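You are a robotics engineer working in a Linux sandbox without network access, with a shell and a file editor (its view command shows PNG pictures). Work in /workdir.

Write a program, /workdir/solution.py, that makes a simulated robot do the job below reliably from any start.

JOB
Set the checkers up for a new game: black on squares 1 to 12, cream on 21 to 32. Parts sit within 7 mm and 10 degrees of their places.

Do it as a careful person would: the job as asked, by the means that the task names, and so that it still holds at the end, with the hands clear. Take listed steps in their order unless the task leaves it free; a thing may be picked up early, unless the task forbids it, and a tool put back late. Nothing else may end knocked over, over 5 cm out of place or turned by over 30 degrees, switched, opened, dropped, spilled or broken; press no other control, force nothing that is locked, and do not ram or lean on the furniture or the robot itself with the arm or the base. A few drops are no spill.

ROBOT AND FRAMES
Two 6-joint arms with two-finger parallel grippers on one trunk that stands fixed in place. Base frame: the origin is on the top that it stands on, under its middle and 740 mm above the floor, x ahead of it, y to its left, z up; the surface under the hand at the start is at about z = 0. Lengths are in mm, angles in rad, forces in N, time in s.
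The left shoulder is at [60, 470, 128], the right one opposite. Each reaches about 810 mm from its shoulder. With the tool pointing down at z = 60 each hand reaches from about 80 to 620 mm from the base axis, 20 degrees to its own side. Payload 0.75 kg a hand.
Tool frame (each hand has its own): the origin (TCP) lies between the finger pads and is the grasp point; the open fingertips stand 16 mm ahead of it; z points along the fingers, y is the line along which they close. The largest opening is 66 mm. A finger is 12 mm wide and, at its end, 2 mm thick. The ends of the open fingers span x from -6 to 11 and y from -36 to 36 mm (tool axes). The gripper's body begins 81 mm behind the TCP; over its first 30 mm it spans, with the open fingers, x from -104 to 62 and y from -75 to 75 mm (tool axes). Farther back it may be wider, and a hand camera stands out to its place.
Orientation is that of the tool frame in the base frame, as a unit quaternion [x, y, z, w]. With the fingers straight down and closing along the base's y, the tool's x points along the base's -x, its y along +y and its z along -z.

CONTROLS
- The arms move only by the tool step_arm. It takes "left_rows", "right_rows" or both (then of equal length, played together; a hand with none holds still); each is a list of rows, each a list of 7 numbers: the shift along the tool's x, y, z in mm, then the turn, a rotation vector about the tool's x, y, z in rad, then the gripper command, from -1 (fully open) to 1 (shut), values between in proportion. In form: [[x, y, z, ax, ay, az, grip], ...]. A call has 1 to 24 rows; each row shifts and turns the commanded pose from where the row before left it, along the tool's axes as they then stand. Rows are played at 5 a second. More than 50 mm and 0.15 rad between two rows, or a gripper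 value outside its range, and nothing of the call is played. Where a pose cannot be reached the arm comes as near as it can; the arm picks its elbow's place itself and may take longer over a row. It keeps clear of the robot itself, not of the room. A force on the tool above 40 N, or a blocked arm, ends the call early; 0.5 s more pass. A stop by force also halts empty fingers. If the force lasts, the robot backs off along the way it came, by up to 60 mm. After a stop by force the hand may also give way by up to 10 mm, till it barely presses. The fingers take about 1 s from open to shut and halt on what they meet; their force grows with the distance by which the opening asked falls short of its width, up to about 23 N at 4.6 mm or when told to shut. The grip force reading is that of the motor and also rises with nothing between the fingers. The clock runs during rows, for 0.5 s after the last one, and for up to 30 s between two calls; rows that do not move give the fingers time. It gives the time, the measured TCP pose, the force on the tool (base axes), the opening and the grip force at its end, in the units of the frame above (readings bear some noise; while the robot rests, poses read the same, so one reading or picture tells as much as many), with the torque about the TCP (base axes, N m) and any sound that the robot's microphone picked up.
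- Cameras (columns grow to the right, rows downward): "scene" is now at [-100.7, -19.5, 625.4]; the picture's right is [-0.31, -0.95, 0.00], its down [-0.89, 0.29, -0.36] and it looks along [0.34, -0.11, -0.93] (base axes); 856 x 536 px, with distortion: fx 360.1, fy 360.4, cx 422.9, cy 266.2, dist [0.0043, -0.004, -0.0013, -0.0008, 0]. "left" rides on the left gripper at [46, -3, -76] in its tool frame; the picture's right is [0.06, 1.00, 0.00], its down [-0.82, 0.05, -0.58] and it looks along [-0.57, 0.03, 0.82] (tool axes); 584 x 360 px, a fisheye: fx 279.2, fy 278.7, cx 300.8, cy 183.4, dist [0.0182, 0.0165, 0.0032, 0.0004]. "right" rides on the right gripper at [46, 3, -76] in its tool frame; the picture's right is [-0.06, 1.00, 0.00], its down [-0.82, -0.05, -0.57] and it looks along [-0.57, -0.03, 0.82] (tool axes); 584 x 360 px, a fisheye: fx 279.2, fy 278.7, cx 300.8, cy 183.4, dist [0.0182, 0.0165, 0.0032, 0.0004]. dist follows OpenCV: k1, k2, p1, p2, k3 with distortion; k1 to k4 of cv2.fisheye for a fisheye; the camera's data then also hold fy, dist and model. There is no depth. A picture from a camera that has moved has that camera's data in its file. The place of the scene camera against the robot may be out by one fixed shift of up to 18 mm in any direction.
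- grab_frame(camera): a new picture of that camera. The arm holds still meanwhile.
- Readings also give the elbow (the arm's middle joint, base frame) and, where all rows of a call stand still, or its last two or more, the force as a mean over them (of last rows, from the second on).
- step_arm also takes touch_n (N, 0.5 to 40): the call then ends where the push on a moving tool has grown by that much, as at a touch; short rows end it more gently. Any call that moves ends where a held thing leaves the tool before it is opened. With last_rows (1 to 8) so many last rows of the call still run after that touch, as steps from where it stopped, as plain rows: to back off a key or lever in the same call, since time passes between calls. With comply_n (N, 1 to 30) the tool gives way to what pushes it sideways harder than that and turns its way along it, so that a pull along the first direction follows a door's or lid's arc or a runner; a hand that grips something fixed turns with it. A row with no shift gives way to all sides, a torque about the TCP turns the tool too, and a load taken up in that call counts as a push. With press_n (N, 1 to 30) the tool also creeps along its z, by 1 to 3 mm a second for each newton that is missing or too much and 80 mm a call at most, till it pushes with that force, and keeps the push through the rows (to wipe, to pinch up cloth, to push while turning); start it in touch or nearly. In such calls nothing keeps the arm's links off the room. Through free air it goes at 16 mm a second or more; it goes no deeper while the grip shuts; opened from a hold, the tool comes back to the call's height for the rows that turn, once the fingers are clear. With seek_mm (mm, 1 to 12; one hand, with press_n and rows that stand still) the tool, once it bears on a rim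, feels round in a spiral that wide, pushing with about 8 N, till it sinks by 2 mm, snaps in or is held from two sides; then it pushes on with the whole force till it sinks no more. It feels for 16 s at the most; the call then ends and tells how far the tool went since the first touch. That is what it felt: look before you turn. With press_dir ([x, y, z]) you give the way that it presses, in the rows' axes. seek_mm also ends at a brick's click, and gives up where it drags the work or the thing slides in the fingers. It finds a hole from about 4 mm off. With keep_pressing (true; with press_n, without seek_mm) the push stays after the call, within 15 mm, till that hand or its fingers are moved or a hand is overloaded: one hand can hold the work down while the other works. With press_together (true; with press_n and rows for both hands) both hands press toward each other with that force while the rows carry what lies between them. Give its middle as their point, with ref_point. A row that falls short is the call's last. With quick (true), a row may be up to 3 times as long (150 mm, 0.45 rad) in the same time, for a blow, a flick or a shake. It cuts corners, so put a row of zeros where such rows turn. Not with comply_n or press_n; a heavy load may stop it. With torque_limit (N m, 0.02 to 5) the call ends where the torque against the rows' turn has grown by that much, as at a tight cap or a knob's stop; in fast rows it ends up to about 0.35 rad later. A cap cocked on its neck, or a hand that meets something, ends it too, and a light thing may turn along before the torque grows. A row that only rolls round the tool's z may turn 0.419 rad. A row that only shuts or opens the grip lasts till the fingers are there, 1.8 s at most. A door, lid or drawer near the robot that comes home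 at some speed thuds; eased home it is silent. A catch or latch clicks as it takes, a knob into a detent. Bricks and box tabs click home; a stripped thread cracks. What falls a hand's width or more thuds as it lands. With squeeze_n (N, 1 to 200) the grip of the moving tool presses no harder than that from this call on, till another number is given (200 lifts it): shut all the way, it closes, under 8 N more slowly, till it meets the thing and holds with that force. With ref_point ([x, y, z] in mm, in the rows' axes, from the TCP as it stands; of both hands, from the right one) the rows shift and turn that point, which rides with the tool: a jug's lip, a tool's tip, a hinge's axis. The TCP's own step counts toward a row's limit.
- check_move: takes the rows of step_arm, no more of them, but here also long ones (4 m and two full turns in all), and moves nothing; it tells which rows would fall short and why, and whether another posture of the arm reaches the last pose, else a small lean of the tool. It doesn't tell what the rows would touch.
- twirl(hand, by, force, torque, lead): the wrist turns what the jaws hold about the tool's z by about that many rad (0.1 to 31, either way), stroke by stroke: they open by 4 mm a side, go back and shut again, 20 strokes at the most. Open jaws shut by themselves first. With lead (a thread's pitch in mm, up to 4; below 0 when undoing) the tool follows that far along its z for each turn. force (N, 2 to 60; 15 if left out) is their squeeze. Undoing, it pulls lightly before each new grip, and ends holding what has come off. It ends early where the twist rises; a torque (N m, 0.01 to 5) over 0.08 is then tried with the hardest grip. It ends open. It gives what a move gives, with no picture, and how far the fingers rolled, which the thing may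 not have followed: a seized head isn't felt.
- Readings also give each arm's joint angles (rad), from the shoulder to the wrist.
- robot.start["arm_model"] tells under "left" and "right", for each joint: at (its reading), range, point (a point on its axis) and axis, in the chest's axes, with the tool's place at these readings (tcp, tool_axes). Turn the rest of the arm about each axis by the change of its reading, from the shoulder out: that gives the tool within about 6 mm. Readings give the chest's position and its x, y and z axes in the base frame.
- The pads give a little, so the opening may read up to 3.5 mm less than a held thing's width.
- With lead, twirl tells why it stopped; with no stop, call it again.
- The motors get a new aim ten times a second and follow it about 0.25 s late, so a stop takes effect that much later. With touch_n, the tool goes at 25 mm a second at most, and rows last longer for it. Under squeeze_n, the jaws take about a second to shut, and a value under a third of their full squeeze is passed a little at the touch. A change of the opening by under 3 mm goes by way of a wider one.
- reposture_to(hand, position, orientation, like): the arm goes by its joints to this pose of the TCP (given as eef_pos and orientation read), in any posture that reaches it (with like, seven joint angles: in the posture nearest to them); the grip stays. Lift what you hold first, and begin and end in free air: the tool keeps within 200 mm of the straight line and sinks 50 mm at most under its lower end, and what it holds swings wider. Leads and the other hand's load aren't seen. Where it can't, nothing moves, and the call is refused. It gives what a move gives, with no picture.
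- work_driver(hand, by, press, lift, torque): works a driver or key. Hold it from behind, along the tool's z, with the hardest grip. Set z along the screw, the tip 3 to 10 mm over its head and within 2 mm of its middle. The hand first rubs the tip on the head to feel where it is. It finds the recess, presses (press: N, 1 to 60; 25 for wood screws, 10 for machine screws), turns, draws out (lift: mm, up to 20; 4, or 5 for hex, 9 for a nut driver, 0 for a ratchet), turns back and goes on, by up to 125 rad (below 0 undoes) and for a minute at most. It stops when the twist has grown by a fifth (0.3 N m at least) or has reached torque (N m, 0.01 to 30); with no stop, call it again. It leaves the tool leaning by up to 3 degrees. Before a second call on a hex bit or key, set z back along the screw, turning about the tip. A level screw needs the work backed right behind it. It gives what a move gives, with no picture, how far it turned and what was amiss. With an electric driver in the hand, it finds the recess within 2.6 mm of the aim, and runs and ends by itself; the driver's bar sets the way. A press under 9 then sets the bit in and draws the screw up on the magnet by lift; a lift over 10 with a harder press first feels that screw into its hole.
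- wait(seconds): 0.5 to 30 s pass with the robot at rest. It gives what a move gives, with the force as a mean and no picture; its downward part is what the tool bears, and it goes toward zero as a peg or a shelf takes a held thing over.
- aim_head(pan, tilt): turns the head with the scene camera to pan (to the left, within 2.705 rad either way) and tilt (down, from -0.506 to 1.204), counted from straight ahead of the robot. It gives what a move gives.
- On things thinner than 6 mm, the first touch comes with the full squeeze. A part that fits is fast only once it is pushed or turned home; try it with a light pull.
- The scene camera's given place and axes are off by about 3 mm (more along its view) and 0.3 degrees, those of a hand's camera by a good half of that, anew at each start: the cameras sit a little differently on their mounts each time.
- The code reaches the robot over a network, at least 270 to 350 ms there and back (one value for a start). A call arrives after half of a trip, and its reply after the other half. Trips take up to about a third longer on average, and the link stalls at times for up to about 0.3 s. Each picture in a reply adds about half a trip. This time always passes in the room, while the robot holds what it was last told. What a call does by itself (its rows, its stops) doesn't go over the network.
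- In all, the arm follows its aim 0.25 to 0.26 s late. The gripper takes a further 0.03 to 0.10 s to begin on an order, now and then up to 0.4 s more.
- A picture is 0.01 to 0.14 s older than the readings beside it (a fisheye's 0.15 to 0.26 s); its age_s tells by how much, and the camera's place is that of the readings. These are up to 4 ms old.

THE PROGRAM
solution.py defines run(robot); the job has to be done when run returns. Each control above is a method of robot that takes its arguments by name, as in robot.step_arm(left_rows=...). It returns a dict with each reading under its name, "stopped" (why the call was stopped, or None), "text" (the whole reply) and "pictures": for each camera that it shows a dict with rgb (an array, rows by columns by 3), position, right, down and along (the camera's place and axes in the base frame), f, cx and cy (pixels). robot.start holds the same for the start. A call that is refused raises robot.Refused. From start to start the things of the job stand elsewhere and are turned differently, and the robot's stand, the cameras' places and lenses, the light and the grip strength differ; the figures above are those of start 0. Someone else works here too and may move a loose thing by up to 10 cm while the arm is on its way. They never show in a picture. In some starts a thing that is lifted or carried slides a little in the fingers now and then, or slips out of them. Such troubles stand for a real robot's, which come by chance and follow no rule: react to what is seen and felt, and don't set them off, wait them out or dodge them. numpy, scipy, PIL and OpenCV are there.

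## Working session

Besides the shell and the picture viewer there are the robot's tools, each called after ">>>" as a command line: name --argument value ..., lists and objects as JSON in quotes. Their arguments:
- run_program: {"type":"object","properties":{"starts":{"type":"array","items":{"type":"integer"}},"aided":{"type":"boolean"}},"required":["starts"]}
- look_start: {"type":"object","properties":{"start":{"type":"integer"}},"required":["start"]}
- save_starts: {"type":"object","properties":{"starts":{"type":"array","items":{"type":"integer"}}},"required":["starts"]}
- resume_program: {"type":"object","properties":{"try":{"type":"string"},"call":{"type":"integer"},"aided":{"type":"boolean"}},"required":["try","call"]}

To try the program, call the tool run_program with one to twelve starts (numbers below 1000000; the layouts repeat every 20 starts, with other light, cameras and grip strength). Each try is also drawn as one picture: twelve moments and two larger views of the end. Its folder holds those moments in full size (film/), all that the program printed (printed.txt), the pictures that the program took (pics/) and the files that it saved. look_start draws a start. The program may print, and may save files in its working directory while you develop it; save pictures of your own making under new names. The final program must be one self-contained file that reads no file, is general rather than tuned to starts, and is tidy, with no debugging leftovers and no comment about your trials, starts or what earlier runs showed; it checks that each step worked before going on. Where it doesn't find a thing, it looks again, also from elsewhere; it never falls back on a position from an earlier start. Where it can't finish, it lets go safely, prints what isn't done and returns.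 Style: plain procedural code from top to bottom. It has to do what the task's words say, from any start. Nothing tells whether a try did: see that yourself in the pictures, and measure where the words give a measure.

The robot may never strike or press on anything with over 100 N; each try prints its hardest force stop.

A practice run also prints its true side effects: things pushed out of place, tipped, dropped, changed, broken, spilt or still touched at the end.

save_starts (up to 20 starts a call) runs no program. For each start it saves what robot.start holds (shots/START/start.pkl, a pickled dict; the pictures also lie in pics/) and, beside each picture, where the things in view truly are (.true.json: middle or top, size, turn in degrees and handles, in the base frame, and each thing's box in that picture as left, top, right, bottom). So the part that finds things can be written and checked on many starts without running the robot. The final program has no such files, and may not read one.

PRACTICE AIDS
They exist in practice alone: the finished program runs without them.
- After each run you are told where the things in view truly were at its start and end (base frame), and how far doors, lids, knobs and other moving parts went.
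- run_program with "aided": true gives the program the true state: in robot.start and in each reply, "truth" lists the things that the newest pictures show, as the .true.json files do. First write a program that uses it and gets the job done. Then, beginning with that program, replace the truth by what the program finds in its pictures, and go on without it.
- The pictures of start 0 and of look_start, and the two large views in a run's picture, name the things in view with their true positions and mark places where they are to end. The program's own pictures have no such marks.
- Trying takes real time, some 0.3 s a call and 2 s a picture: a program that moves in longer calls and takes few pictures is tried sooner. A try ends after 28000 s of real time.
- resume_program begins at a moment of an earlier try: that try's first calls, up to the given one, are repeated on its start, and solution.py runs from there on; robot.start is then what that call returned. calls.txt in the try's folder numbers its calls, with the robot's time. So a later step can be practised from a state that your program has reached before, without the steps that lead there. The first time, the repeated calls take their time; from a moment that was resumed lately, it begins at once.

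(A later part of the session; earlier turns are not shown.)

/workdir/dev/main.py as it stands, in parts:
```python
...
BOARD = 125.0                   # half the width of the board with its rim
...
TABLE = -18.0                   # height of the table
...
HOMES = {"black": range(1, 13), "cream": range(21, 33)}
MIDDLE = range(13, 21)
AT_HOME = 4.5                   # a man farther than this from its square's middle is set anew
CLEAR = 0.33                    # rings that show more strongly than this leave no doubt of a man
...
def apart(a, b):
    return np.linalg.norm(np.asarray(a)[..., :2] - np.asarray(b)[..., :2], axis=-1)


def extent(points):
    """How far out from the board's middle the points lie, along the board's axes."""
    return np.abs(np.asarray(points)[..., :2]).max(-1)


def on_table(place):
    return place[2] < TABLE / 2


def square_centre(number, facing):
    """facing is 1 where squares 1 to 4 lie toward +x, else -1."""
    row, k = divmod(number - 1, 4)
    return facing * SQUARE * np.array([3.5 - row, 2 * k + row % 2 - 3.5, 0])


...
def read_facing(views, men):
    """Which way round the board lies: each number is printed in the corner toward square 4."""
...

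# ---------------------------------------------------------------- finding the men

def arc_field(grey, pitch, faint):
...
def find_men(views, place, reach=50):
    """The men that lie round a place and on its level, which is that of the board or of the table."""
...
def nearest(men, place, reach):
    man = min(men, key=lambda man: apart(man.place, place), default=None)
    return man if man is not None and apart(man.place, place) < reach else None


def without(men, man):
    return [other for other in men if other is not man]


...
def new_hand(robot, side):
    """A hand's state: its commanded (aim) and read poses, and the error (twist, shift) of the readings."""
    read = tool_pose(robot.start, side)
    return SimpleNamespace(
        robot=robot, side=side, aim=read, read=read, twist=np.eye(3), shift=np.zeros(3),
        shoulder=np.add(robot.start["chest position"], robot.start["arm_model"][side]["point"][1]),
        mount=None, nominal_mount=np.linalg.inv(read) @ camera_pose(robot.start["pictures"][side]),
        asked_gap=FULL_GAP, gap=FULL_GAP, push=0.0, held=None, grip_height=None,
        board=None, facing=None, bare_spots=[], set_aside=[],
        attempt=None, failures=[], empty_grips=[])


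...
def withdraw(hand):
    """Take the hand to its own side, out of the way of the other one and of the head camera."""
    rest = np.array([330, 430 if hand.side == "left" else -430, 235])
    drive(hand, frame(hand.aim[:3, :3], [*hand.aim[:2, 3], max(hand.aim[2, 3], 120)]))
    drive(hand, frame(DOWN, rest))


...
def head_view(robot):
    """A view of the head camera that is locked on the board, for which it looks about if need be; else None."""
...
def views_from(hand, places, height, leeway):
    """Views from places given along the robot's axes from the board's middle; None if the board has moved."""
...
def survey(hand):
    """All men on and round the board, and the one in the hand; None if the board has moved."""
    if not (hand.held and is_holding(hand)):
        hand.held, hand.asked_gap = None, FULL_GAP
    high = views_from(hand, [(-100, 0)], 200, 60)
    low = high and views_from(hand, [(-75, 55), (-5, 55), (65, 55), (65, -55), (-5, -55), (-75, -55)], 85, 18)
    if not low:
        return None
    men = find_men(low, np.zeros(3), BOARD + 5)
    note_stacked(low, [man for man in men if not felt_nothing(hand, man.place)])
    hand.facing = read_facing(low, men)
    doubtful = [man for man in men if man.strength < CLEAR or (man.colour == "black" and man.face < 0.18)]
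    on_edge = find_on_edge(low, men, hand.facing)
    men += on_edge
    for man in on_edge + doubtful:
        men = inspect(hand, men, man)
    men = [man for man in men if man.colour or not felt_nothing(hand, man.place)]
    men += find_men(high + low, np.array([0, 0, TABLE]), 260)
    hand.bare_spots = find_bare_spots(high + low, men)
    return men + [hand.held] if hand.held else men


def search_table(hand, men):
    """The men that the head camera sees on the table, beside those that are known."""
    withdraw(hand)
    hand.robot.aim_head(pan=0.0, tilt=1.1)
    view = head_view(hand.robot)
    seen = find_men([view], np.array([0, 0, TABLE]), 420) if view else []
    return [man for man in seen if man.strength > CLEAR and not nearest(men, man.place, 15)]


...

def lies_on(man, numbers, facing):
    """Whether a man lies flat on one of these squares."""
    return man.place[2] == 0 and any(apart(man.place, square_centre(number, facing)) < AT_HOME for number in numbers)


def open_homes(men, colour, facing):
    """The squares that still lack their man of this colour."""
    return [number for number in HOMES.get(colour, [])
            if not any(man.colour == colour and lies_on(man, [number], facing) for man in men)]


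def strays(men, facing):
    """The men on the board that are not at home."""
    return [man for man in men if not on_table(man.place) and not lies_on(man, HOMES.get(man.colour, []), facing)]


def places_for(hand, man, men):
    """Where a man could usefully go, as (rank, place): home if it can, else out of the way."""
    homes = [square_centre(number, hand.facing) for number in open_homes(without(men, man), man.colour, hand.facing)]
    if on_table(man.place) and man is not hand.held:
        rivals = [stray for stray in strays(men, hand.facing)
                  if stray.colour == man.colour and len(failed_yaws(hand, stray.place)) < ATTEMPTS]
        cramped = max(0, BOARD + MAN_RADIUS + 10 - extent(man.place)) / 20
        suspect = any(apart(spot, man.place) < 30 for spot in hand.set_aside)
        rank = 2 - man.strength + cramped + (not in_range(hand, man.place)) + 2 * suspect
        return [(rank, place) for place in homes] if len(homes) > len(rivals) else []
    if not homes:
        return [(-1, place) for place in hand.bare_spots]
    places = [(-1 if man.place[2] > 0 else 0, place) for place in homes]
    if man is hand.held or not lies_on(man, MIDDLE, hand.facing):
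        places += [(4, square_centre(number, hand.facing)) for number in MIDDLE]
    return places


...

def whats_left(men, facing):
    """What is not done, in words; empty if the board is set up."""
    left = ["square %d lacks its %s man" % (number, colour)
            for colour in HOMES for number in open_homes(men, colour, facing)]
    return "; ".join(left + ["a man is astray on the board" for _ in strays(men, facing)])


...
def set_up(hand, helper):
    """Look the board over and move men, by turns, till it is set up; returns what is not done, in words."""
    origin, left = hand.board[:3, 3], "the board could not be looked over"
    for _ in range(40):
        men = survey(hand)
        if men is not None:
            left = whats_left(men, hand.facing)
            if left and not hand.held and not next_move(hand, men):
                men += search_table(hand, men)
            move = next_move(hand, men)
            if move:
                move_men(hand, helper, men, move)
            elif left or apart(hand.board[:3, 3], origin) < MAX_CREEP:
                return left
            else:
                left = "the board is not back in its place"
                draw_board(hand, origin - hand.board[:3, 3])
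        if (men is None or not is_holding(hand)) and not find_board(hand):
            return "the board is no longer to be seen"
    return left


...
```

View /workdir/pics/m.png

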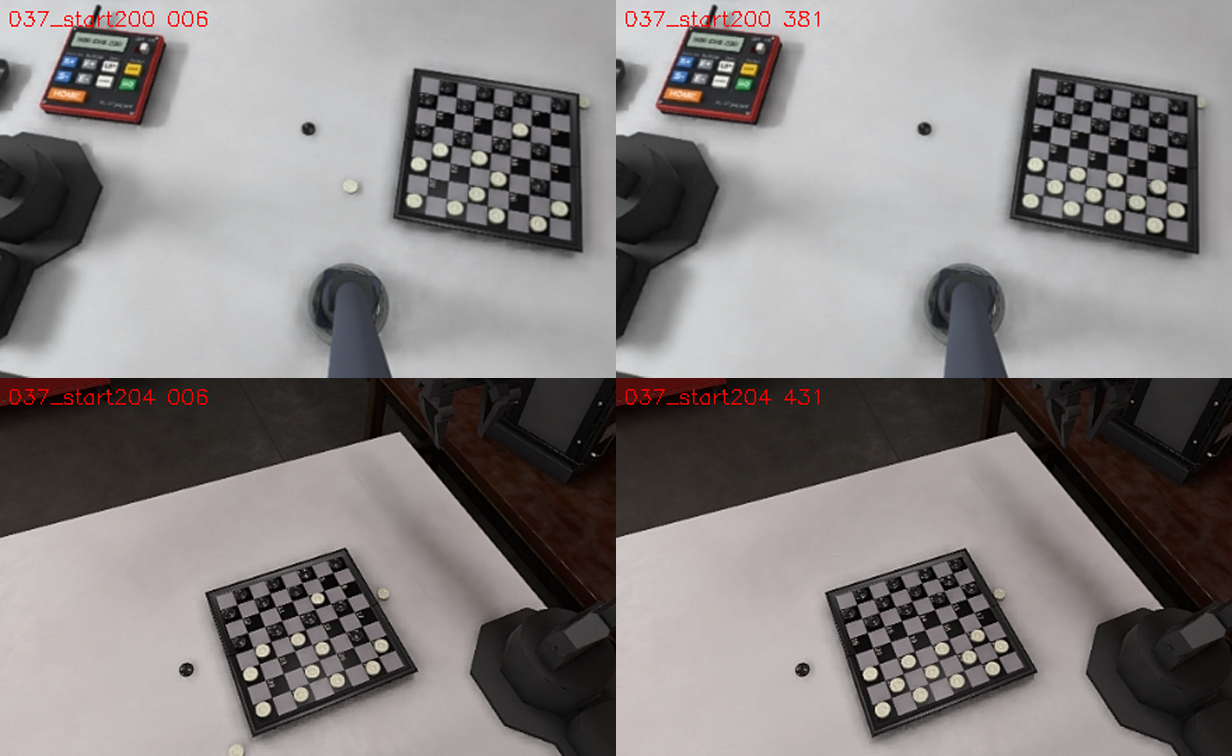

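View /workdir/start0/pics/000_scene.png

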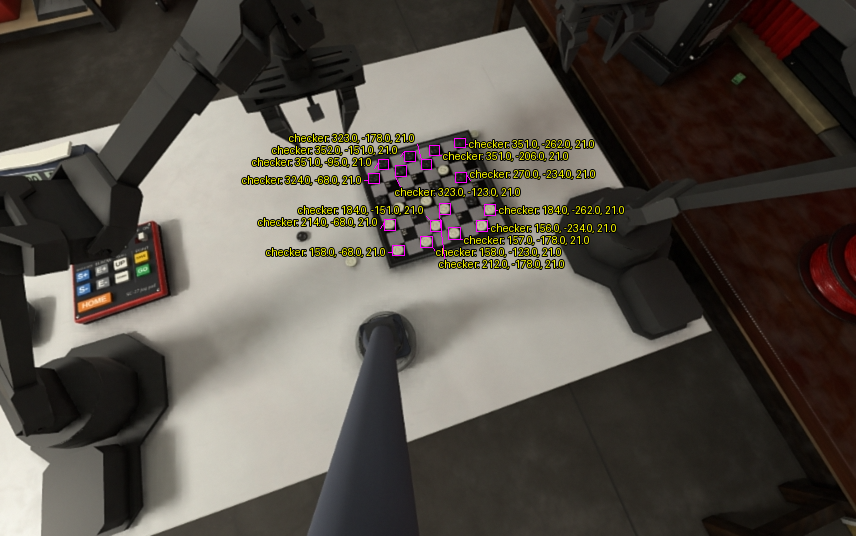

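```bash
cd /workdir; python - <<'E'
s=open('dev/main.py').read()
def rep(a,b,n=1):
    global s
    assert s.count(a)==n,(a,s.count(a))
    s=s.replace(a,b)
rep("AT_HOME = 4.5                   # a man farther than this from its square's middle is set anew",
    "AT_HOME = 4.0                   # a man farther than this from its place is set anew")
rep('''# ---------------------------------------------------------------- finding the men
''','''def square_places(men, facing):
    """Where a man belongs on each square: midway between its middle and the line of the men that lie on theirs."""
    centres = {number: square_centre(number, facing) for number in range(1, 33)}
    offsets = [man.place - centre for man in men for centre in centres.values()]
    shift = np.median([offset for offset in offsets if np.linalg.norm(offset) < AT_HOME] or [np.zeros(3)], 0)
    return {number: centre + shift / 2 for number, centre in centres.items()}


# ---------------------------------------------------------------- finding the men
''')
rep("board=None, facing=None, bare_spots=[]","board=None, facing=None, squares=None, bare_spots=[]")
rep('''    hand.facing = read_facing(low, men)
''','''    hand.facing = read_facing(low, men)
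    hand.squares = square_places(men, hand.facing)
''')
rep('''def lies_on(man, numbers, facing):
    """Whether a man lies flat on one of these squares."""
    return man.place[2] == 0 and any(apart(man.place, square_centre(number, facing)) < AT_HOME for number in numbers)
''','''def lies_on(man, numbers, squares):
    """Whether a man lies flat on one of these squares."""
    return man.place[2] == 0 and any(apart(man.place, squares[number]) < AT_HOME for number in numbers)
''')
rep("def open_homes(men, colour, facing):","def open_homes(men, colour, squares):")
rep("lies_on(man, [number], facing)","lies_on(man, [number], squares)")
rep("def strays(men, facing):","def strays(men, squares):")
rep("lies_on(man, HOMES.get(man.colour, []), facing)","lies_on(man, HOMES.get(man.colour, []), squares)")
rep("[square_centre(number, hand.facing) for number in open_homes(without(men, man), man.colour, hand.facing)]",
    "[hand.squares[number] for number in open_homes(without(men, man), man.colour, hand.squares)]")
rep("strays(men, hand.facing)","strays(men, hand.squares)",2)
rep("lies_on(man, MIDDLE, hand.facing)","lies_on(man, MIDDLE, hand.squares)")
rep("(4, square_centre(number, hand.facing))","(4, hand.squares[number])")
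rep("def whats_left(men, facing):","def whats_left(men, squares):")
rep("open_homes(men, colour, facing)]","open_homes(men, colour, squares)]")
rep("for _ in strays(men, facing)]","for _ in strays(men, squares)]")
rep("whats_left(men, hand.facing)","whats_left(men, hand.squares)")
rep('''    """The men that the head camera sees on the table, beside those that are known."""
    withdraw(hand)
    hand.robot.aim_head(pan=0.0, tilt=1.1)
    view = head_view(hand.robot)
    seen = find_men([view], np.array([0, 0, TABLE]), 420) if view else []
    return [man for man in seen if man.strength > CLEAR and not nearest(men, man.place, 15)]
''','''    """The men, with those on the table that only show from beyond the board's walls or from the head camera."""
    beyond = [(-100, 145), (10, 145), (110, 145), (150, 60), (150, -60), (110, -145), (10, -145), (-100, -145)]
    views = views_from(hand, beyond, 100, 18) or []
    withdraw(hand)
    hand.robot.aim_head(pan=0.0, tilt=1.1)
    for view, reach in [(view, BOARD + 60) for view in views] + [(head_view(hand.robot), 420)]:
        seen = find_men([view], np.array([0, 0, TABLE]), reach) if view else []
        men = men + [man for man in seen if man.strength > CLEAR and not nearest(men, man.place, 15)]
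    return men
''')
rep("men += search_table(hand, men)","men = search_table(hand, men)")
open('dev/main.py','w').write(s)
E
grep -n facing dev/main.py; awk 'length>120' dev/main.py; cat dev/exp5.py; cat dev/scramble.py; cat dev/sum.py dev/story.py
```

```text
77:def square_centre(number, facing):
78:    """facing is 1 where squares 1 to 4 lie toward +x, else -1."""
80:    return facing * SQUARE * np.array([3.5 - row, 2 * k + row % 2 - 3.5, 0])
254:def read_facing(views, men):
267:def square_places(men, facing):
269:    centres = {number: square_centre(number, facing) for number in range(1, 33)}
369:def find_on_edge(views, men, facing):
377:    local = facing * (points[..., :2] - SQUARE * (cell + 0.5))
429:        board=None, facing=None, squares=None, bare_spots=[], set_aside=[],
632:    man = nearest(seen, doubtful.place, 10) or nearest(find_on_edge([view], others, hand.facing), doubtful.place, 15)
653:    hand.facing = read_facing(low, men)
654:    hand.squares = square_places(men, hand.facing)
656:    on_edge = find_on_edge(low, men, hand.facing)

_set_up=set_up
def set_up(hand,helper):
    men=survey(hand)
    rng=np.random.default_rng(int(abs(hand.shift[0])*1000))
    for n in (21,19):
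        man=nearest(men,square_centre(n,hand.facing),8)
        spot=np.array([rng.uniform(-50,50),rng.uniform(-50,50),0])
        tip_out(hand,man,men,spot,-rng.uniform(1.45,1.65))
        men=survey(hand)
    say('SCRAMBLED')
    return _set_up(hand,helper)

def tip_out(hand,man,men,spot,roll,height=85):
    if not pick_up(hand,man,men):
        set_gap(hand,WORK_GAP); lift_off(hand); hand.held=None; return False
    travel(hand,spot,height+15)
    g=aim_for(hand,[*spot[:2],height],0.0); g[:3,:3]=g[:3,:3]@Rotation.from_rotvec([roll,0,0]).as_matrix()
    if not within_reach(hand,g): say('no reach')
    drive(hand,g); set_gap(hand,FULL_GAP); hand.held=None
    g=g.copy(); g[:3,3]-=45*g[:3,2]; drive(hand,g)
    drive(hand,aim_for(hand,[*spot[:2],110],0.0))
    return True
import sys,glob,re
import numpy as np
for d in sorted(sum([glob.glob('runs/'+a+'*') for a in sys.argv[1:]],[])):
    try: T=open(d+'/trace.txt').read().split('\n')
    except Exception as e: print(d,e); continue
    print('==',d,open(d+'/printed.txt').read().strip().replace('\n',' | ')[-300:])
    N=[0]
    def show(t):
        N[0]+=1
        if N[0]<=14: print("  ",t[:130])
    kicks=[];tip=None;errs=[];tgt=None;last=None
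    for t in T:
        m=re.search(r'drive \[0\. 0\. 0\.\].*tip (-?[\d.]+).*gap (1\d|2[0-2])\.',t)
        if m: tip=float(m.group(1))
        m=re.search(r'dshift \[([^\]]*)\]',t)
        if m:
            v=[float(x) for x in m.group(1).split()]
            if tip is not None: kicks.append('%.1f:%.0f'%(tip,np.hypot(*v[:2]))); tip=None
            elif max(map(abs,v))>10 and ' n 3' not in t: show(t)
        m=re.search(r'> put_down +\[([^\]]*)\]',t)
        if m: tgt=[float(x) for x in m.group(1).split()]
        m=re.search(r'as_expected.*\] \[([^\]]*)\] = ',t)
        if m: last=[float(x) for x in m.group(1).split()]
        if '< put_down  = True' in t: errs.append('%.1f'%np.hypot(last[0]-tgt[0],last[1]-tgt[1]))
        if re.search(r'LOST|= False|!!|= None',t) and 'changed by as much' not in t and 'next_move' not in t and 'check right' not in t and 'measure_mount' not in t: show(t)
    print('   kicks',' '.join(kicks),'| err',' '.join(errs))
import sys,re
for r in sys.argv[1:]:
    print('==',r)
    T=open(f'runs/{r}/trace.txt').read().split('\n'); out=[]; on=not any('SCRAMBLED' in t for t in T); why=''
    for t in T:
        if 'SCRAMBLED' in t: on=True
        if not on: continue
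        n=t.split()[0] if t.split() else ''
        m=re.search(r'next_move\s*= \[(\S+) \[([^\]]*)\]',t)
        if m: out.append('\n%s %s->%s'%(n,m.group(1).split('|')[0]+')',','.join('%.0f'%float(x) for x in m.group(2).split()))); why=''
        if 'LOST' in t: why+=' LOST'
        if 'left the tool' in t: why+=' slip'
        if '< descend  = F' in t: why+=' descend'
        if re.search('as_expected.*False',t): why+=' unexpected'
        if '< sight_man  = F' in t: why+=' sight'
        if 'gap 0.0' in t and 'empty' not in why: why+=' empty'
        if 'force on the tool passed' in t: why+=' 40N'
        m=re.search(r'< (pick_up|put_down|fetch) += (False|None|\[\])',t)
        if m: out.append(' FAIL %s:%s'%(m.group(1),why))
        if '> fetch' in t: out.append(' fetch')
        if '> survey' in t: out.append(' S')
        if '< search_table' in t: out.append(' search'+t.split('=')[1])
    print(''.join(out)[:3500])
```

```bash
cd /workdir; grep -n -B2 -A2 "check_move" dev/main.py dev/main_v1.py dev/main_v2.py dev/main_v3.py | cut -c1-200; grep -h "!! check" runs/03*/trace.txt | cut -c1-260 | sed 's/^ *[0-9]* *//' | sort | uniq -c | sort -rn | head -8
```

```text
dev/main.py-476-def within_reach(hand, goal):
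dev/main.py-477-    rows = with_grip(hand, rows_to(hand, goal, 50))[:24]
dev/main.py:478:    return hand.side + " hand would fall short" not in hand.robot.check_move(**{hand.side + "_rows": rows})
dev/main.py-479-
dev/main.py-480-
--
dev/main_v1.py-371-def within_reach(hand, goal):
dev/main_v1.py-372-    rows = with_grip(hand, rows_to(hand, goal, 50))[:24]
dev/main_v1.py:373:    return hand.side + " hand would fall short" not in hand.robot.check_move(**{hand.side + "_rows": rows})
dev/main_v1.py-374-
dev/main_v1.py-375-
--
dev/main_v2.py-459-def within_reach(hand, goal):
dev/main_v2.py-460-    rows = with_grip(hand, rows_to(hand, goal, 50))[:24]
dev/main_v2.py:461:    return hand.side + " hand would fall short" not in hand.robot.check_move(**{hand.side + "_rows": rows})
dev/main_v2.py-462-
dev/main_v2.py-463-
--
dev/main_v3.py-467-def within_reach(hand, goal):
dev/main_v3.py-468-    rows = with_grip(hand, rows_to(hand, goal, 50))[:24]
dev/main_v3.py:469:    return hand.side + " hand would fall short" not in hand.robot.check_move(**{hand.side + "_rows": rows})
dev/main_v3.py-470-
dev/main_v3.py-471-
      1 !! check left hand would fall short: row 9, 10, 11, 12, 13, 14 (row 9: the arm is stretched; short by 22.0 mm and 0.0 rad; no clear posture reaches the last pose from here)
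      1 !! check left hand would fall short: row 9, 10, 11, 12, 13, 14 (row 9: the arm is stretched; short by 17.0 mm and 0.0 rad; no clear posture reaches the last pose from here)
      1 !! check left hand would fall short: row 9, 10, 11, 12, 13 (row 9: the arm is stretched; short by 24.0 mm and 0.0 rad; no clear posture reaches the last pose from here)
      1 !! check left hand would fall short: row 9, 10, 11, 12, 13 (row 9: the arm is stretched; short by 21.0 mm and 0.0 rad; no clear posture reaches the last pose from here)
      1 !! check left hand would fall short: row 9, 10, 11, 12, 13 (row 9: the arm is stretched; short by 19.0 mm and 0.0 rad; no clear posture reaches the last pose from here)
      1 !! check left hand would fall short: row 9, 10, 11, 12 (row 9: the arm is stretched; short by 16.0 mm and 0.0 rad; no clear posture reaches the last pose from here)
      1 !! check left hand would fall short: row 3, 4, 5, 6, 7, 8, 9, 10 (row 3: the arm is stretched; short by 38.0 mm and 0.0 rad; no clear posture reaches the last pose from here)
      1 !! check left hand would fall short: row 2 (row 2: the arm is stretched; short by 21.0 mm and 0.017 rad; no clear posture reaches the last pose from here; it does with the tool turned by [-0.524, 0.0, 0.0] rad
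```

```bash
cd /workdir; grep -c "!! check" runs/03*/trace.txt | grep -v ':0' | head -40; f=$(grep -l "!! check right" runs/03*/trace.txt | head -1); echo $f; grep -A3 "!! check right" $f | cut -c1-220 | head -40; echo; f=$(grep -l "!! check left" runs/03*/trace.txt | head -1); echo $f; grep -A3 "!! check left" $f | cut -c1-220 | head -20
```

```text
runs/030_start11/trace.txt:5
runs/030_start3/trace.txt:5
runs/036_start3/trace.txt:6
runs/036_start5/trace.txt:6


runs/030_start11/trace.txt
750   !! check left hand would fall short: row 10, 11, 12, 13 (row 10: the arm is stretched; short by 37.0 mm and 0.0 rad; no clear posture reaches the last pose from here)
751   !! check left hand would fall short: row 10, 11, 12, 13, 14 (row 10: the arm is stretched; short by 41.0 mm and 0.0 rad; no clear posture reaches the last pose from here)
752   !! check left hand would fall short: row 10, 11, 12 (row 10: the arm is stretched; short by 32.0 mm and 0.0 rad; no clear posture reaches the last pose from here)
753   !! check left hand would fall short: row 9, 10, 11, 12, 13 (row 9: the arm is stretched; short by 24.0 mm and 0.0 rad; no clear posture reaches the last pose from here)
754   !! check left hand would fall short: row 10, 11, 12, 13, 14, 15, 16, 17 (row 10: the arm is stretched; short by 36.0 mm and 0.0 rad; no clear posture reaches the last pose from here)
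756   drive [ -77.5 -371.4 -107. ] -> at [  2.  233.3 108.3] tip 107.9 lag [ 2.5  3.3 -1.7] tilt [0.5 0.6] gap 66.2 push -2.2 
757    measure_mount  = pose[ 42.6  -4.  -90.9]
757    calibrate  = True
```

```bash
cd /workdir; python - <<'E'
s=open('dev/main.py').read()
a='''    return hand.side + " hand would fall short" not in hand.robot.check_move(**{hand.side + "_rows": rows})
'''
b='''    reply = hand.robot.check_move(**{hand.side + "_rows": rows})
    return hand.side + " hand would fall short" not in reply["text"]
'''
assert a in s
open('dev/main.py','w').write(s.replace(a,b))
E
cat > dev/exp15.py <<'E'

# pretend that the spare in the open does not exist, so the one by the wall must be found
_fm2=find_men
def find_men(views,place,reach=50):
    r=_fm2(views,place,reach)
    if on_table(place) and reach>50:
        r=[m for m in r if extent(m.place)<BOARD+32 and (reach!=260)]
    return r
E
cat dev/main.py dev/debug.py dev/exp15.py > solution.py; python -c "import ast;ast.parse(open('solution.py').read())"
```

```text
(no output)
```

>>> run_program --starts '[56,0,4]'

```text
start 56: the program ran to its end; ended at 822 s after 592 calls; force stops 0; side effects: none; picture: runs/038_start56/film.png
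truly, at the start (base frame, mm): checker middle [451.0, -262.0, 21.0], turned 4.0 degrees; checker middle [451.0, -206.0, 21.0], turned -68.0 degrees; checker middle [451.0, -151.0, 21.0], turned -33.0 degrees; checker middle [451.0, -96.0, 21.0], turned -170.0 degrees; checker middle [423.0, -179.0, 21.0], turned -28.0 degrees; checker middle [423.0, -123.0, 21.0], turned 18.0 degrees; checker middle [424.0, -68.0, 21.0], turned 91.0 degrees; checker middle [256.0, -234.0, 21.0], turned 104.0 degrees; checker middle [257.0, -179.0, 21.0], turned -132.0 degrees; checker middle [258.0, -123.0, 21.0], turned -86.0 degrees; checker middle [258.0, -68.0, 21.0], turned -5.0 degrees; checker middle [284.0, -262.0, 21.0], turned -61.0 degrees; checker middle [284.0, -151.0, 21.0], turned -107.0 degrees; checker middle [312.0, -179.0, 21.0], turned -17.0 degrees; checker middle [314.0, -68.0, 21.0], turned -79.0 degrees; checker middle [370.0, -234.0, 21.0], turned -128.0 degrees
truly, at the end (base frame, mm): checker middle [448.0, -266.0, 21.0], turned 6.0 degrees; checker middle [447.0, -211.0, 21.0], turned -66.0 degrees; checker middle [446.0, -156.0, 21.0], turned -31.0 degrees; checker middle [444.0, -100.0, 21.0], turned -169.0 degrees; checker middle [418.0, -184.0, 21.0], turned -26.0 degrees; checker middle [417.0, -129.0, 21.0], turned 19.0 degrees; checker middle [416.0, -73.0, 21.0], turned 93.0 degrees; checker middle [253.0, -243.0, 21.0], turned 105.0 degrees; checker middle [253.0, -188.0, 21.0], turned -130.0 degrees; checker middle [252.0, -133.0, 21.0], turned -84.0 degrees; checker middle [250.0, -77.0, 21.0], turned -4.0 degrees; checker middle [281.0, -270.0, 21.0], turned -60.0 degrees; checker middle [278.0, -160.0, 21.0], turned -105.0 degrees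; checker middle [307.0, -187.0, 21.0], turned -15.0 degrees; checker middle [306.0, -76.0, 21.0], turned -78.0 degrees; checker middle [392.0, -268.0, 21.0], turned -35.0 degrees
The checkers are set up.
calls 592 surveys 6 picks 12 fails 3 cpu 96

start 0: the program ran to its end; ended at 309 s after 246 calls; force stops 0; side effects: none; picture: runs/038_start0/film.png
truly, at the start (base frame, mm): checker middle [351.0, -262.0, 21.0], turned 4.0 degrees; checker middle [351.0, -206.0, 21.0], turned -68.0 degrees; checker middle [352.0, -151.0, 21.0], turned -33.0 degrees; checker middle [351.0, -95.0, 21.0], turned -170.0 degrees; checker middle [323.0, -178.0, 21.0], turned -28.0 degrees; checker middle [323.0, -123.0, 21.0], turned 18.0 degrees; checker middle [324.0, -68.0, 21.0], turned 91.0 degrees; checker middle [156.0, -234.0, 21.0], turned 104.0 degrees; checker middle [157.0, -178.0, 21.0], turned -132.0 degrees; checker middle [158.0, -123.0, 21.0], turned -86.0 degrees; checker middle [158.0, -68.0, 21.0], turned -5.0 degrees; checker middle [184.0, -262.0, 21.0], turned -61.0 degrees; checker middle [184.0, -151.0, 21.0], turned -107.0 degrees; checker middle [212.0, -178.0, 21.0], turned -17.0 degrees; checker middle [214.0, -68.0, 21.0], turned -79.0 degrees; checker middle [270.0, -234.0, 21.0], turned -128.0 degrees
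truly, at the end (base frame, mm): checker middle [359.0, -273.0, 21.0], turned 8.0 degrees; checker middle [354.0, -218.0, 21.0], turned -64.0 degrees; checker middle [351.0, -162.0, 21.0], turned -28.0 degrees; checker middle [292.0, -12.0, 3.0], turned -166.0 degrees; checker middle [325.0, -192.0, 21.0], turned -23.0 degrees; checker middle [321.0, -137.0, 21.0], turned 22.0 degrees; checker middle [317.0, -82.0, 21.0], turned 95.0 degrees; checker middle [162.0, -260.0, 21.0], turned 108.0 degrees; checker middle [159.0, -204.0, 21.0], turned -128.0 degrees; checker middle [156.0, -149.0, 21.0], turned -81.0 degrees; checker middle [151.0, -94.0, 21.0], turned -1.0 degrees; checker middle [192.0, -285.0, 21.0], turned -57.0 degrees; checker middle [184.0, -175.0, 21.0], turned -103.0 degrees; checker middle [214.0, -200.0, 21.0], turned -13.0 degrees; checker middle [207.0, -90.0, 21.0], turned -75.0 degrees; checker middle [304.0, -278.0, 21.0], turned -34.0 degrees
", line 1047, in run
    try: _run(Spy(robot))
         ~~~~^^^^^^^^^^^^
  File "solution.py", line 969, in run
    left = set_up(hand, helper) if calibrate(hand) else "the hand's camera does not show the fingers"
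           ~~~~~~^^^^^^^^^^^^^^
  File "solution.py", line 948, in set_up
    move_men(hand, helper, men, move)
    ~~~~~~~~^^^^^^^^^^^^^^^^^^^^^^^^^
  File "solution.py", line 920, in move_men
    move = next_move(hand, men)
  File "solution.py", line 999, in g
    try: r=f(*a,**k)
           ~^^^^^^^^
  File "solution.py", line 758, in next_move
    for rank, place in places_for(hand, man, men):
                       ~~~~~~~~~~^^^^^^^^^^^^^^^^
  File "solution.py", line 744, in places_for
    rank = 2 - man.strength + cramped + (not in_range(hand, man.place)) + 2 * suspect
               ^^^^^^^^^^^^
AttributeError: 'types.SimpleNamespace' object has no attribute 'strength'

calls 246 surveys 2 picks 6 fails 1 cpu 24

start 4: the program ran to its end; ended at 516 s after 392 calls; force stops 0; side effects: none; picture: runs/038_start4/film.png
truly, at the start (base frame, mm): checker middle [351.0, -262.0, 21.0], turned 4.0 degrees; checker middle [351.0, -206.0, 21.0], turned -68.0 degrees; checker middle [352.0, -151.0, 21.0], turned -33.0 degrees; checker middle [351.0, -95.0, 21.0], turned -170.0 degrees; checker middle [323.0, -178.0, 21.0], turned -28.0 degrees; checker middle [323.0, -123.0, 21.0], turned 18.0 degrees; checker middle [324.0, -68.0, 21.0], turned 91.0 degrees; checker middle [156.0, -234.0, 21.0], turned 104.0 degrees; checker middle [157.0, -178.0, 21.0], turned -132.0 degrees; checker middle [158.0, -123.0, 21.0], turned -86.0 degrees; checker middle [158.0, -68.0, 21.0], turned -5.0 degrees; checker middle [184.0, -262.0, 21.0], turned -61.0 degrees; checker middle [184.0, -151.0, 21.0], turned -107.0 degrees; checker middle [212.0, -178.0, 21.0], turned -17.0 degrees; checker middle [214.0, -68.0, 21.0], turned -79.0 degrees;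 checker middle [270.0, -234.0, 21.0], turned -128.0 degrees
truly, at the end (base frame, mm): checker middle [344.0, -265.0, 21.0], turned 4.0 degrees; checker middle [344.0, -209.0, 21.0], turned -68.0 degrees; checker middle [345.0, -154.0, 21.0], turned -33.0 degrees; checker middle [344.0, -98.0, 21.0], turned -170.0 degrees; checker middle [317.0, -181.0, 21.0], turned -28.0 degrees; checker middle [316.0, -126.0, 21.0], turned 18.0 degrees; checker middle [317.0, -71.0, 21.0], turned 91.0 degrees; checker middle [149.0, -237.0, 21.0], turned 104.0 degrees; checker middle [151.0, -181.0, 21.0], turned -132.0 degrees; checker middle [151.0, -126.0, 21.0], turned -86.0 degrees; checker middle [151.0, -71.0, 21.0], turned -5.0 degrees; checker middle [177.0, -265.0, 21.0], turned -61.0 degrees; checker middle [177.0, -154.0, 21.0], turned -107.0 degrees; checker middle [205.0, -181.0, 21.0], turned -17.0 degrees; checker middle [207.0, -71.0, 21.0], turned -79.0 degrees; checker middle [289.0, -266.0, 21.0], turned -38.0 degrees
The checkers are set up.
calls 392 surveys 3 picks 9 fails 0 cpu 48
```

```bash
cd /workdir; python dev/story.py 038_start0 038_start56 038_start4; grep -n -E "survey|inspect|find_on_edge|find_men|whats_left|next_move" runs/038_start0/trace.txt | cut -c1-900 | tail -42 | head -30
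```

```text
== 038_start0
 S
29 c(-13.9,16.9,0)->-42,43,0
29 c(-13.9,16.9,0)->-42,43,0
60 b(12.9,41.1,0)->42,15,0
91 b(15.8,-66.8,0)->42,-96,0
120 b(15.4,99.9,0)->42,71,0
151 c(-11.3,72.3,0)->-69,71,0 FAIL put_down: LOST S
195 c(-11.7,72.7,0)->-69,-40,0
211 X(89.5,73.5,0)->50,170,-18
== 038_start56
 S
29 c(-13.6,16.9,0)->-42,43,0
29 c(-13.6,16.9,0)->-42,43,0
59 b(13.1,40.9,0)->42,15,0
92 b(16.0,-66.8,0)->42,-96,0
123 b(15.2,99.9,0)->42,71,0
158 c(-11.2,72.2,0)->-69,71,0
192 b(12.8,-13.5,0)->70,-68,0
222 c(42.9,-38.7,0)->-69,-40,0
251 b(-41.1,-67.1,0)->42,-40,0 S search [c(-95.7,44.6,0|0.78,0.46) c(-97.4,-66.2,0|0.78,0.50) c(-70.1,-93.9,0|0.78,0.45) b(41.0,-94.3,0|0.76,0.61) c(-70.3,16.9,0|0.75,0.47) c(-96.0,99.8,0|0.74,0.43) c(-96.3,-11.0,0|0.74,0.43) c(-42.3,43.5,0|0.73,0.43) b(68.9,-68.7,0|0.72,0.55) c(-69.4,-40.4,0|0.72,0.36) c(-41.3,-10.9,0|0.71,0.41) c(-68.9,70.7,0|0.71,0.36) c(-39.9,99.9,0|0.70,0.40) b(42.5,13.0,0|0.68,0.52) b(96.5,-94.0,0|0.66,0.53) b(68.7,43.7,0|0.66,0.45) b(43.0,-40.0,0|0.65,0.39) b(42.2,69.9,0|0.62,0.34) b(68.9,-11.0,0|0.57,0.34) b(96.7,16.9,0|0.56,0.51) b(69.6,100.4,0|0.52,0.28) b(95.9,-39.9,0|0.48,0.30) b(96.5,71.2,0|0.45,0.38) c(113.9,-134.2,-18|0.47,0.40) c(-147.3,96.6,-18|0.49,0.30)]
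332 c(-147.3,96.6,-18)->-42,-68,0 FAIL pick_up: sight S search [c(-97.5,-66.3,0|0.79,0.49) c(-95.8,44.5,0|0.79,0.47) c(-70.3,-93.9,0|0.77,0.47) c(-42.3,43.5,0|0.75,0.47) b(41.0,-94.4,0|0.74,0.58) c(-70.0,16.8,0|0.74,0.44) c(-96.1,99.8,0|0.73,0.41) c(-96.3,-11.2,0|0.73,0.42) b(68.7,-68.8,0|0.73,0.55) c(-41.3,-10.9,0|0.72,0.43) c(-39.9,99.8,0|0.71,0.40) c(-69.5,-40.4,0|0.71,0.40) b(42.4,13.2,0|0.70,0.49) b(68.9,43.7,0|0.70,0.56) c(-68.9,70.7,0|0.69,0.34) b(43.0,-40.1,0|0.67,0.41) b(96.8,16.8,0|0.64,0.55) b(42.0,70.2,0|0.64,0.33) b(96.2,-94.0,0|0.58,0.51) b(69.0,-10.9,0|0.56,0.33) b(69.2,100.1,0|0.53,0.33) b(96.1,-39.8,0|0.48,0.32) b(96.4,71.2,0|0.45,0.30) c(113.4,-134.4,-18|0.44,0.40)]
392 c(113.4,-134.4,-18)->-42,-68,0 FAIL pick_up: descend S search [c(-97.5,-66.3,0|0.80,0.53) c(-95.7,44.5,0|0.77,0.45) c(-70.2,-93.9,0|0.77,0.47) c(-70.3,16.8,0|0.76,0.46) c(-42.2,43.6,0|0.75,0.50) b(41.0,-94.4,0|0.74,0.56) c(-96.3,-11.2,0|0.73,0.41) c(-96.1,99.7,0|0.73,0.40) b(68.7,-68.7,0|0.72,0.52) c(-41.2,-11.0,0|0.72,0.42) c(-69.5,-40.5,0|0.70,0.41) b(69.0,43.6,0|0.70,0.49) c(-69.0,70.6,0|0.70,0.33) b(42.5,13.0,0|0.69,0.49) c(-39.9,99.9,0|0.69,0.40) b(43.0,-40.2,0|0.67,0.44) b(42.1,70.1,0|0.62,0.32) b(96.5,-94.0,0|0.60,0.45) b(96.9,16.7,0|0.59,0.54) b(69.2,-11.0,0|0.57,0.32) b(69.1,99.9,0|0.55,0.32) b(96.6,-39.8,0|0.43,0.19) b(96.6,71.4,0|0.41,0.32) c(113.0,-134.8,-18|0.46,0.37)]
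462 c(113.0,-134.8,-18)->-42,-68,0 FAIL pick_up: descend S search [c(-97.4,-66.2,0|0.80,0.51) c(-95.8,44.5,0|0.78,0.46) c(-70.0,-93.9,0|0.77,0.50) c(-70.2,16.9,0|0.74,0.45) c(-42.3,43.6,0|0.74,0.48) b(41.0,-94.4,0|0.74,0.61) c(-96.3,-11.2,0|0.73,0.44) c(-96.0,99.8,0|0.73,0.40) c(-41.4,-11.1,0|0.72,0.44) b(68.6,-68.8,0|0.71,0.61) c(-39.9,99.9,0|0.70,0.39) c(-69.4,-40.4,0|0.70,0.42) c(-69.0,70.7,0|0.69,0.37) b(42.5,13.0,0|0.69,0.47) b(68.9,43.7,0|0.69,0.52) b(43.0,-40.2,0|0.65,0.41) b(96.9,16.8,0|0.62,0.50) b(42.2,70.1,0|0.62,0.29) b(96.4,-94.0,0|0.60,0.46) b(69.2,-10.9,0|0.55,0.33) b(69.5,100.3,0|0.50,0.31) b(96.4,71.3,0|0.43,0.29) b(95.8,-39.8,0|0.42,0.33) c(111.7,-135.0,-18|0.49,0.51)]
529 c(111.7,-135.0,-18)->-42,-68,0 S
== 038_start4
 S
31 c(-13.8,16.9,0)->-42,43,0
31 c(-13.8,16.9,0)->-42,43,0
62 b(13.0,41.0,0)->42,15,0
91 b(15.8,-66.8,0)->42,-96,0
122 b(15.2,99.5,0)->42,71,0
154 c(-11.3,72.2,0)->-69,71,0
188 b(12.9,-13.8,0)->69,-68,0
218 c(42.6,-38.6,0)->-69,-40,0
248 b(-41.2,-67.0,0)->42,-40,0 S search [c(-96.0,44.4,0|0.78,0.48) c(-70.3,-94.1,0|0.78,0.52) c(-97.6,-66.7,0|0.78,0.51) c(-96.3,-11.3,0|0.77,0.47) c(-96.3,99.6,0|0.76,0.42) c(-41.1,43.2,0|0.76,0.46) c(-40.1,99.7,0|0.75,0.46) c(-70.5,16.8,0|0.75,0.49) c(-69.0,-40.9,0|0.73,0.46) c(-68.1,71.2,0|0.72,0.43) c(-41.6,-11.2,0|0.72,0.46) b(41.8,-95.7,0|0.69,0.47) b(70.3,-69.1,0|0.69,0.57) b(42.9,14.1,0|0.64,0.43) b(68.8,43.6,0|0.62,0.43) b(44.2,-39.5,0|0.61,0.42) b(42.5,69.8,0|0.58,0.23) b(96.9,16.7,0|0.57,0.47) b(96.4,-94.0,0|0.56,0.46) b(68.8,-11.6,0|0.50,0.31) b(69.4,100.2,0|0.49,0.31) b(96.0,71.0,0|0.44,0.33) b(96.5,-39.8,0|0.44,0.24) c(-124.3,153.7,-18|0.81,0.64) c(28.9,-144.0,-18|0.65,0.53)]
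331 c(-124.3,153.7,-18)->-42,-68,0 S
26: 29  next_move  = [c(-13.9,16.9,0|0.76,0.48) [-41.6  43.1   0. ]]
27: 29  next_move  = [c(-13.9,16.9,0|0.76,0.48) [-41.6  43.1   0. ]]
33: 32     find_men [-13.9  16.9   0. ] = [c(-41.3,-10.6,0|0.82,0.53) c(-13.9,16.9,0|0.79,0.49)]
44: 37     find_men [-13.9  16.9   0. ] = [c(-41.3,-10.6,0|0.83,0.53) c(-14.0,16.8,0|0.73,0.46)]
61: 47   find_men [-41.6  43.1   0. ] = [c(-42.0,-7.1,0|0.32,0.18)]
83: 60     find_men [-41.6  43.1   0. ] = [c(-70.1,17.3,0|0.80,0.54) c(-41.8,43.8,0|0.79,0.51) b(8.3,41.7,0|0.34,0.18)]
87: 60  next_move  = [b(12.9,41.1,0|0.55,0.30) [41.6 15.3  0. ]]
93: 63     find_men [12.9 41.1  0. ] = [c(-11.1,72.3,0|0.81,0.54) b(12.9,41.2,0|0.52,0.32) b(12.3,-9.1,0|0.25,0.20)]
104: 68     find_men [12.9 41.2  0. ] = [c(-11.2,72.3,0|0.83,0.53) b(13.0,41.4,0|0.59,0.34) b(63.1,44.6,0|0.27,0.16)]
121: 78   find_men [41.6 15.3  0. ] = [c(41.9,-34.8,0|0.33,0.21)]
143: 91     find_men [41.6 15.3  0. ] = [b(12.9,-12.8,0|0.76,0.53) b(41.8,15.0,0|0.60,0.37) b(91.8,16.8,0|0.27,0.17)]
147: 91  next_move  = [b(15.8,-66.8,0|0.59,0.37) [ 41.6 -95.7   0. ]]
153: 94     find_men [ 15.8 -66.8   0. ] = [b(16.1,-66.5,0|0.61,0.35) b(12.1,-16.6,0|0.29,0.13)]
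164: 99     find_men [ 16.1 -66.5   0. ] = [b(16.3,-66.4,0|0.56,0.27)]
180:108   find_men [ 41.6 -95.7   0. ] = []
201:120     find_men [ 41.6 -95.7   0. ] = [b(42.7,-95.1,0|0.59,0.34) b(42.4,-45.8,0|0.23,0.04)]
205:120  next_move  = [b(15.4,99.9,0|0.53,0.26) [41.6 70.8  0. ]]
211:124     find_men [15.4 99.9  0. ] = [b(15.7,100.4,0|0.74,0.47)]
222:129     find_men [ 15.7 100.4   0. ] = [b(15.7,100.3,0|0.74,0.53)]
237:137   find_men [41.6 70.8  0. ] = []
260:151     find_men [41.6 70.8  0. ] = [b(40.3,67.5,0|0.59,0.34) b(91.6,72.3,0|0.26,0.13)]
264:151  next_move  = [c(-11.3,72.3,0|0.76,0.47) [-69.4  70.8   0. ]]
270:154     find_men [-11.3  72.3   0. ] = [c(-39.8,100.2,0|0.83,0.53) c(-41.5,44.1,0|0.83,0.55) c(-11.5,72.8,0|0.80,0.50) b(37.6,68.6,0|0.32,0.16)]
282:160     find_men [-11.5  72.8   0. ] = [c(-39.8,100.3,0|0.84,0.55) c(-41.3,44.2,0|0.82,0.54) c(-11.7,72.7,0|0.72,0.49) b(37.8,69.0,0|0.26,0.14)]
300:170 > survey 
315:191   find_men [0. 0. 0.] = [c(42.8,-38.4,0|0.79,0.53) c(-96.1,45.0,0|0.79,0.53) c(-41.4,43.8,0|0.78,0.49) c(-39.6,100.2,0|0.77,0.49) c(-96.1,100.3,0|0.77,0.50) c(-70.4,17.3,0|0.77,0.51) c(-41.2,-10.6,0|0.76,0.49) c(-70.2,-93.6,0|0.76,0.50) c(-97.6,-65.8,0|0.75,0.49) c(-96.3,-10.8,0|0.75,0.47) b(42.3,-94.6,0|0.68,0.47) b(-41.0,-66.5,0|0.66,0.50) b(42.0,15.2,0|0.64,0.46) b(69.4,100.2,0|0.58,0.37) b(13.0,-13.3,0|0.54,0.27) b(69.2,-10.7,0|0.51,0.35) b(69.1,44.4,0|0.49,0.21) b(40.2,67.5,0|0.46,0.13) b(96.0,-92.7,0|0.35,0.20) b(95.7,-38.4,0|0.34,0.23) b(95.9,72.1,0|0.29,0.06)]
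316:191    find_on_edge 1 = []
317:191   > inspect  b(40.2,67.5,0|0.46,0.13)
320:193     find_men [40.2 67.5  0. ] = [b(40.3,67.3,0|0.56,0.21) b(69.1,99.9,0|0.55,0.33) b(41.7,17.4,0|0.31,0.28)]
321:193   < inspect  = [c(42.8,-38.4,0|0.79,0.53) c(-96.1,45.0,0|0.79,0.53) c(-41.4,43.8,0|0.78,0.49) c(-39.6,100.2,0|0.77,0.49) c(-96.1,100.3,0|0.77,0.50) c(-70.4,17.3,0|0.77,0.51) c(-41.2,-10.6,0|0.76,0.49) c(-70.2,-93.6,0|0.76,0.50) c(-97.6,-65.8,0|0.75,0.49) c(-96.3,-10.8,0|0.75,0.47) b(42.3,-94.6,0|0.68,0.47) b(-41.0,-66.5,0|0.66,0.50) b(42.0,15.2,0|0.64,0.46) b(69.4,100.2,0|0.58,0.37) b(13.0,-13.3,0|0.54,0.27) b(69.2,-10.7,0|0.51,0.35) b(69.1,44.4,0|0.49,0.21) b(96.0,-92.7,0|0.35,0.20) b(95.7,-38.4,0|0.34,0.23) b(95.9,72.1,0|0.29,0.06) b(40.3,67.3,0|0.56,0.21)]
```

```bash
cd /workdir; sed -n '284,420p' runs/038_start0/trace.txt | grep -v drive | sed -E 's/\[([cbX]\([^)]*\) ){8,}/[... /' | cut -c1-260 | head -70
```

```text
160   < sight_man  = True
160   > descend  [-11.7  72.7   0. ] 2.80 0.00
162   < descend  = True
166 < pick_up  = True
166 > put_down  [-69.4  70.8   0. ]
167    choose_yaw  [-69.4  70.8   0. ] = 0.00
169   look #29 LOST n 153 at [-45.8  68.6  23.4] tip 23.1 dshift [0. 0. 0.] twist [ 0.9  0.3 -2.6]
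169 < put_down  = False
170 > survey 
173   look #30  n 152 at [-98.3  29.7 195. ] tip 194.6 dshift [-0.9 29.   0.4] twist [ 0.8  0.6 -4.7]
176   look #31  n 153 at [-72.   53.   86.3] tip 86.3 dshift [ 0.9 -1.7  0.1] twist [ 1.   0.4 -4.8]
179   look #32  n 160 at [-3.4 47.5 82. ] tip 81.8 dshift [ 1.1 -4.8 -0.7] twist [ 0.9  0.4 -4.9]
182   look #33  n 143 at [63.3 47.7 83. ] tip 82.8 dshift [-0.1 -4.8  0.4] twist [ 1.  -0.  -4.8]
185   look #34  n 132 at [ 58.6 -53.6  79.5] tip 79.3 dshift [-6.3 -0.2 -0.7] twist [ 1.  -0.4 -4.8]
188   look #35  n 149 at [ -2.7 -51.9  81.9] tip 81.7 dshift [ 0.3  4.2 -0.7] twist [ 1.1  0.2 -4.8]
191   look #36  n 150 at [-74.3 -48.4  83.9] tip 83.7 dshift [-1.5  5.6  0.9] twist [ 1.1  0.2 -4.8]
191   find_men [0. 0. 0.] = [... b(95.9,72.1,0|0.29,0.06)]
191    find_on_edge 1 = []
191   > inspect  b(40.2,67.5,0|0.46,0.13)
193     look #37  n 123 at [66.  56.1 42.6] tip 42.4 dshift [ 8.  -9.9  0.1] twist [ 0.9 -0.  -4.9]
193     find_men [40.2 67.5  0. ] = [b(40.3,67.3,0|0.56,0.21) b(69.1,99.9,0|0.55,0.33) b(41.7,17.4,0|0.31,0.28)]
193   < inspect  = [... b(40.3,67.3,0|0.56,0.21)]
193   > inspect  b(95.9,72.1,0|0.29,0.06)
195     look #38  n 104 at [97.1 68.2 41.7] tip 41.5 dshift [ 1.1 -2.1  0. ] twist [ 1.  -0.1 -4.8]
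195     find_men [95.9 72.1  0. ] = [b(69.2,44.9,0|0.68,0.52) b(69.9,100.3,0|0.66,0.39)]
195      find_on_edge [view] 1 = [X(98.0,14.5,0|0.00,0.00) X(89.5,73.5,0|0.00,0.00)]
195   < inspect  = [... X(89.5,73.5,0|0.00,0.00)]
195   find_men [  0.   0. -18.] = [c(-68.2,213.7,-18|0.60,0.31)]
195   bare 170,-50 170,0 50,170 0,170 -50,170 -100,170
195 < survey  = [... c(-11.7,72.7,0|0.76,0.49)]
195  whats_left {1: array([ 97.2, -95.6,   0. ]), 2: array([ 97.2, -40.1,   0. ]), 3: array([97.2, 15.4,  0. ]), 4: array([97.2, 70.9,  0. ]), 5: array([ 69.4, -67.8,   0. ]), 6: array([ 69.4, -12.3,   0. ]), 7: array([69.4, 43.2,  0. ]), 8: array([69.4, 98.7,
195  next_move  = [c(-11.7,72.7,0|0.76,0.49) [-69.3 -40.1   0. ]]
195 > put_down  [-69.3 -40.1   0. ]
196    choose_yaw  [-69.3 -40.1   0. ] = 0.00
198   look #39  n 136 at [-55.1 -30.7  30.5] tip 30.3 dshift [-7.5 10.8 -0.1] twist [ 1.   0.3 -4.9]
198   find_men [-69.3 -40.1   0. ] = [c(-97.1,-65.9,0|0.80,0.53) c(-95.6,-10.8,0|0.66,0.54) c(-70.9,-90.3,0|0.33,0.19)]
198    as_expected [c(-97.1,-65.9,0|0.80,0.53) c(-95.6,-10.8,0|0.66,0.54) c(-70.9,-90.3,0|0.33,0.19)] [-69.3 -40.1   0. ] = True
198    held_offset  view [0. 0. 0.] = [-0.   0.5 -0. ]
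199   > descend  [-69.3 -40.5   0. ] 8.50 0.00
202   < descend  = True
203   look #40  n 119 at [-70.  -39.2   8.5] tip 8.4 dshift [-1.1  1.2 -0.1] twist [ 1.1  0.1 -5. ]
203    held_offset  view [-0.   0.5 -0. ] = [ 0.3  0.5 -0. ]
203   > descend  [-69.  -40.6   0. ] 2.80 0.00
206   < descend  = True
210   > sight_man  c(-69.3,-40.1,0|0.76,0.49)
211     look #41  n 182 at [-67.8 -38.1  26.2] tip 25.1 dshift [-0.1 -0.2  0.1] twist [ 1.   0.1 -5. ]
211     find_men [-69.3 -40.1   0. ] = [c(-97.6,-65.9,0|0.81,0.55) c(-96.4,-10.7,0|0.81,0.52) c(-70.1,-41.0,0|0.79,0.51) c(-71.2,-90.3,0|0.27,0.18)]
211      as_expected [c(-97.6,-65.9,0|0.81,0.55) c(-96.4,-10.7,0|0.81,0.52) c(-70.1,-41.0,0|0.79,0.51) c(-71.2,-90.3,0|0.27,0.18)] [-70.1 -41.    0. ] = True
211   < sight_man  = True
211 < put_down  = True
211  next_move  = [X(89.5,73.5,0|0.00,0.00) [ 50. 170. -18.]]
211 > pick_up  X(89.5,73.5,0|0.00,0.00)
212    choose_yaw  [89.5 73.5  0. ] = 0.00
213   > sight_man  X(89.5,73.5,0|0.00,0.00)
214     look #42  n 104 at [96.1 58.  32. ] tip 31.8 dshift [  7.9 -11.8   0.2] twist [ 1.  -0.1 -4.9]
214   < sight_man  = True
214   > descend  [89.5 73.5  0. ] 8.50 0.00
219   < descend  = True
219   > sight_man  X(89.5,73.5,0|0.00,0.00)
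220     look #43  n 92 at [89.6 73.3  5.3] tip 5.1 dshift [0.9 0.7 0.1] twist [ 1.2 -0.2 -4.8]
220   < sight_man  = True
220   > descend  [89.5 73.5  0. ] 2.80 0.00
225   < descend  = True
229 < pick_up  = True
229 > put_down  [ 50. 170. -18.]
230    choose_yaw  [ 50. 170. -18.] = 0.00
232   look #44  n 91 at [ 75.8 166.9  27.9] tip 27.7 dshift [5.5 1.1 0.8] twist [ 1.1  0.3 -4.8]
232   find_men [ 50. 170. -18.] = []
232    as_expected [] [ 50. 170. -18.] = True
232    held_offset  view [0. 0. 0.] = [-8.3 -0.2 -0. ]
```

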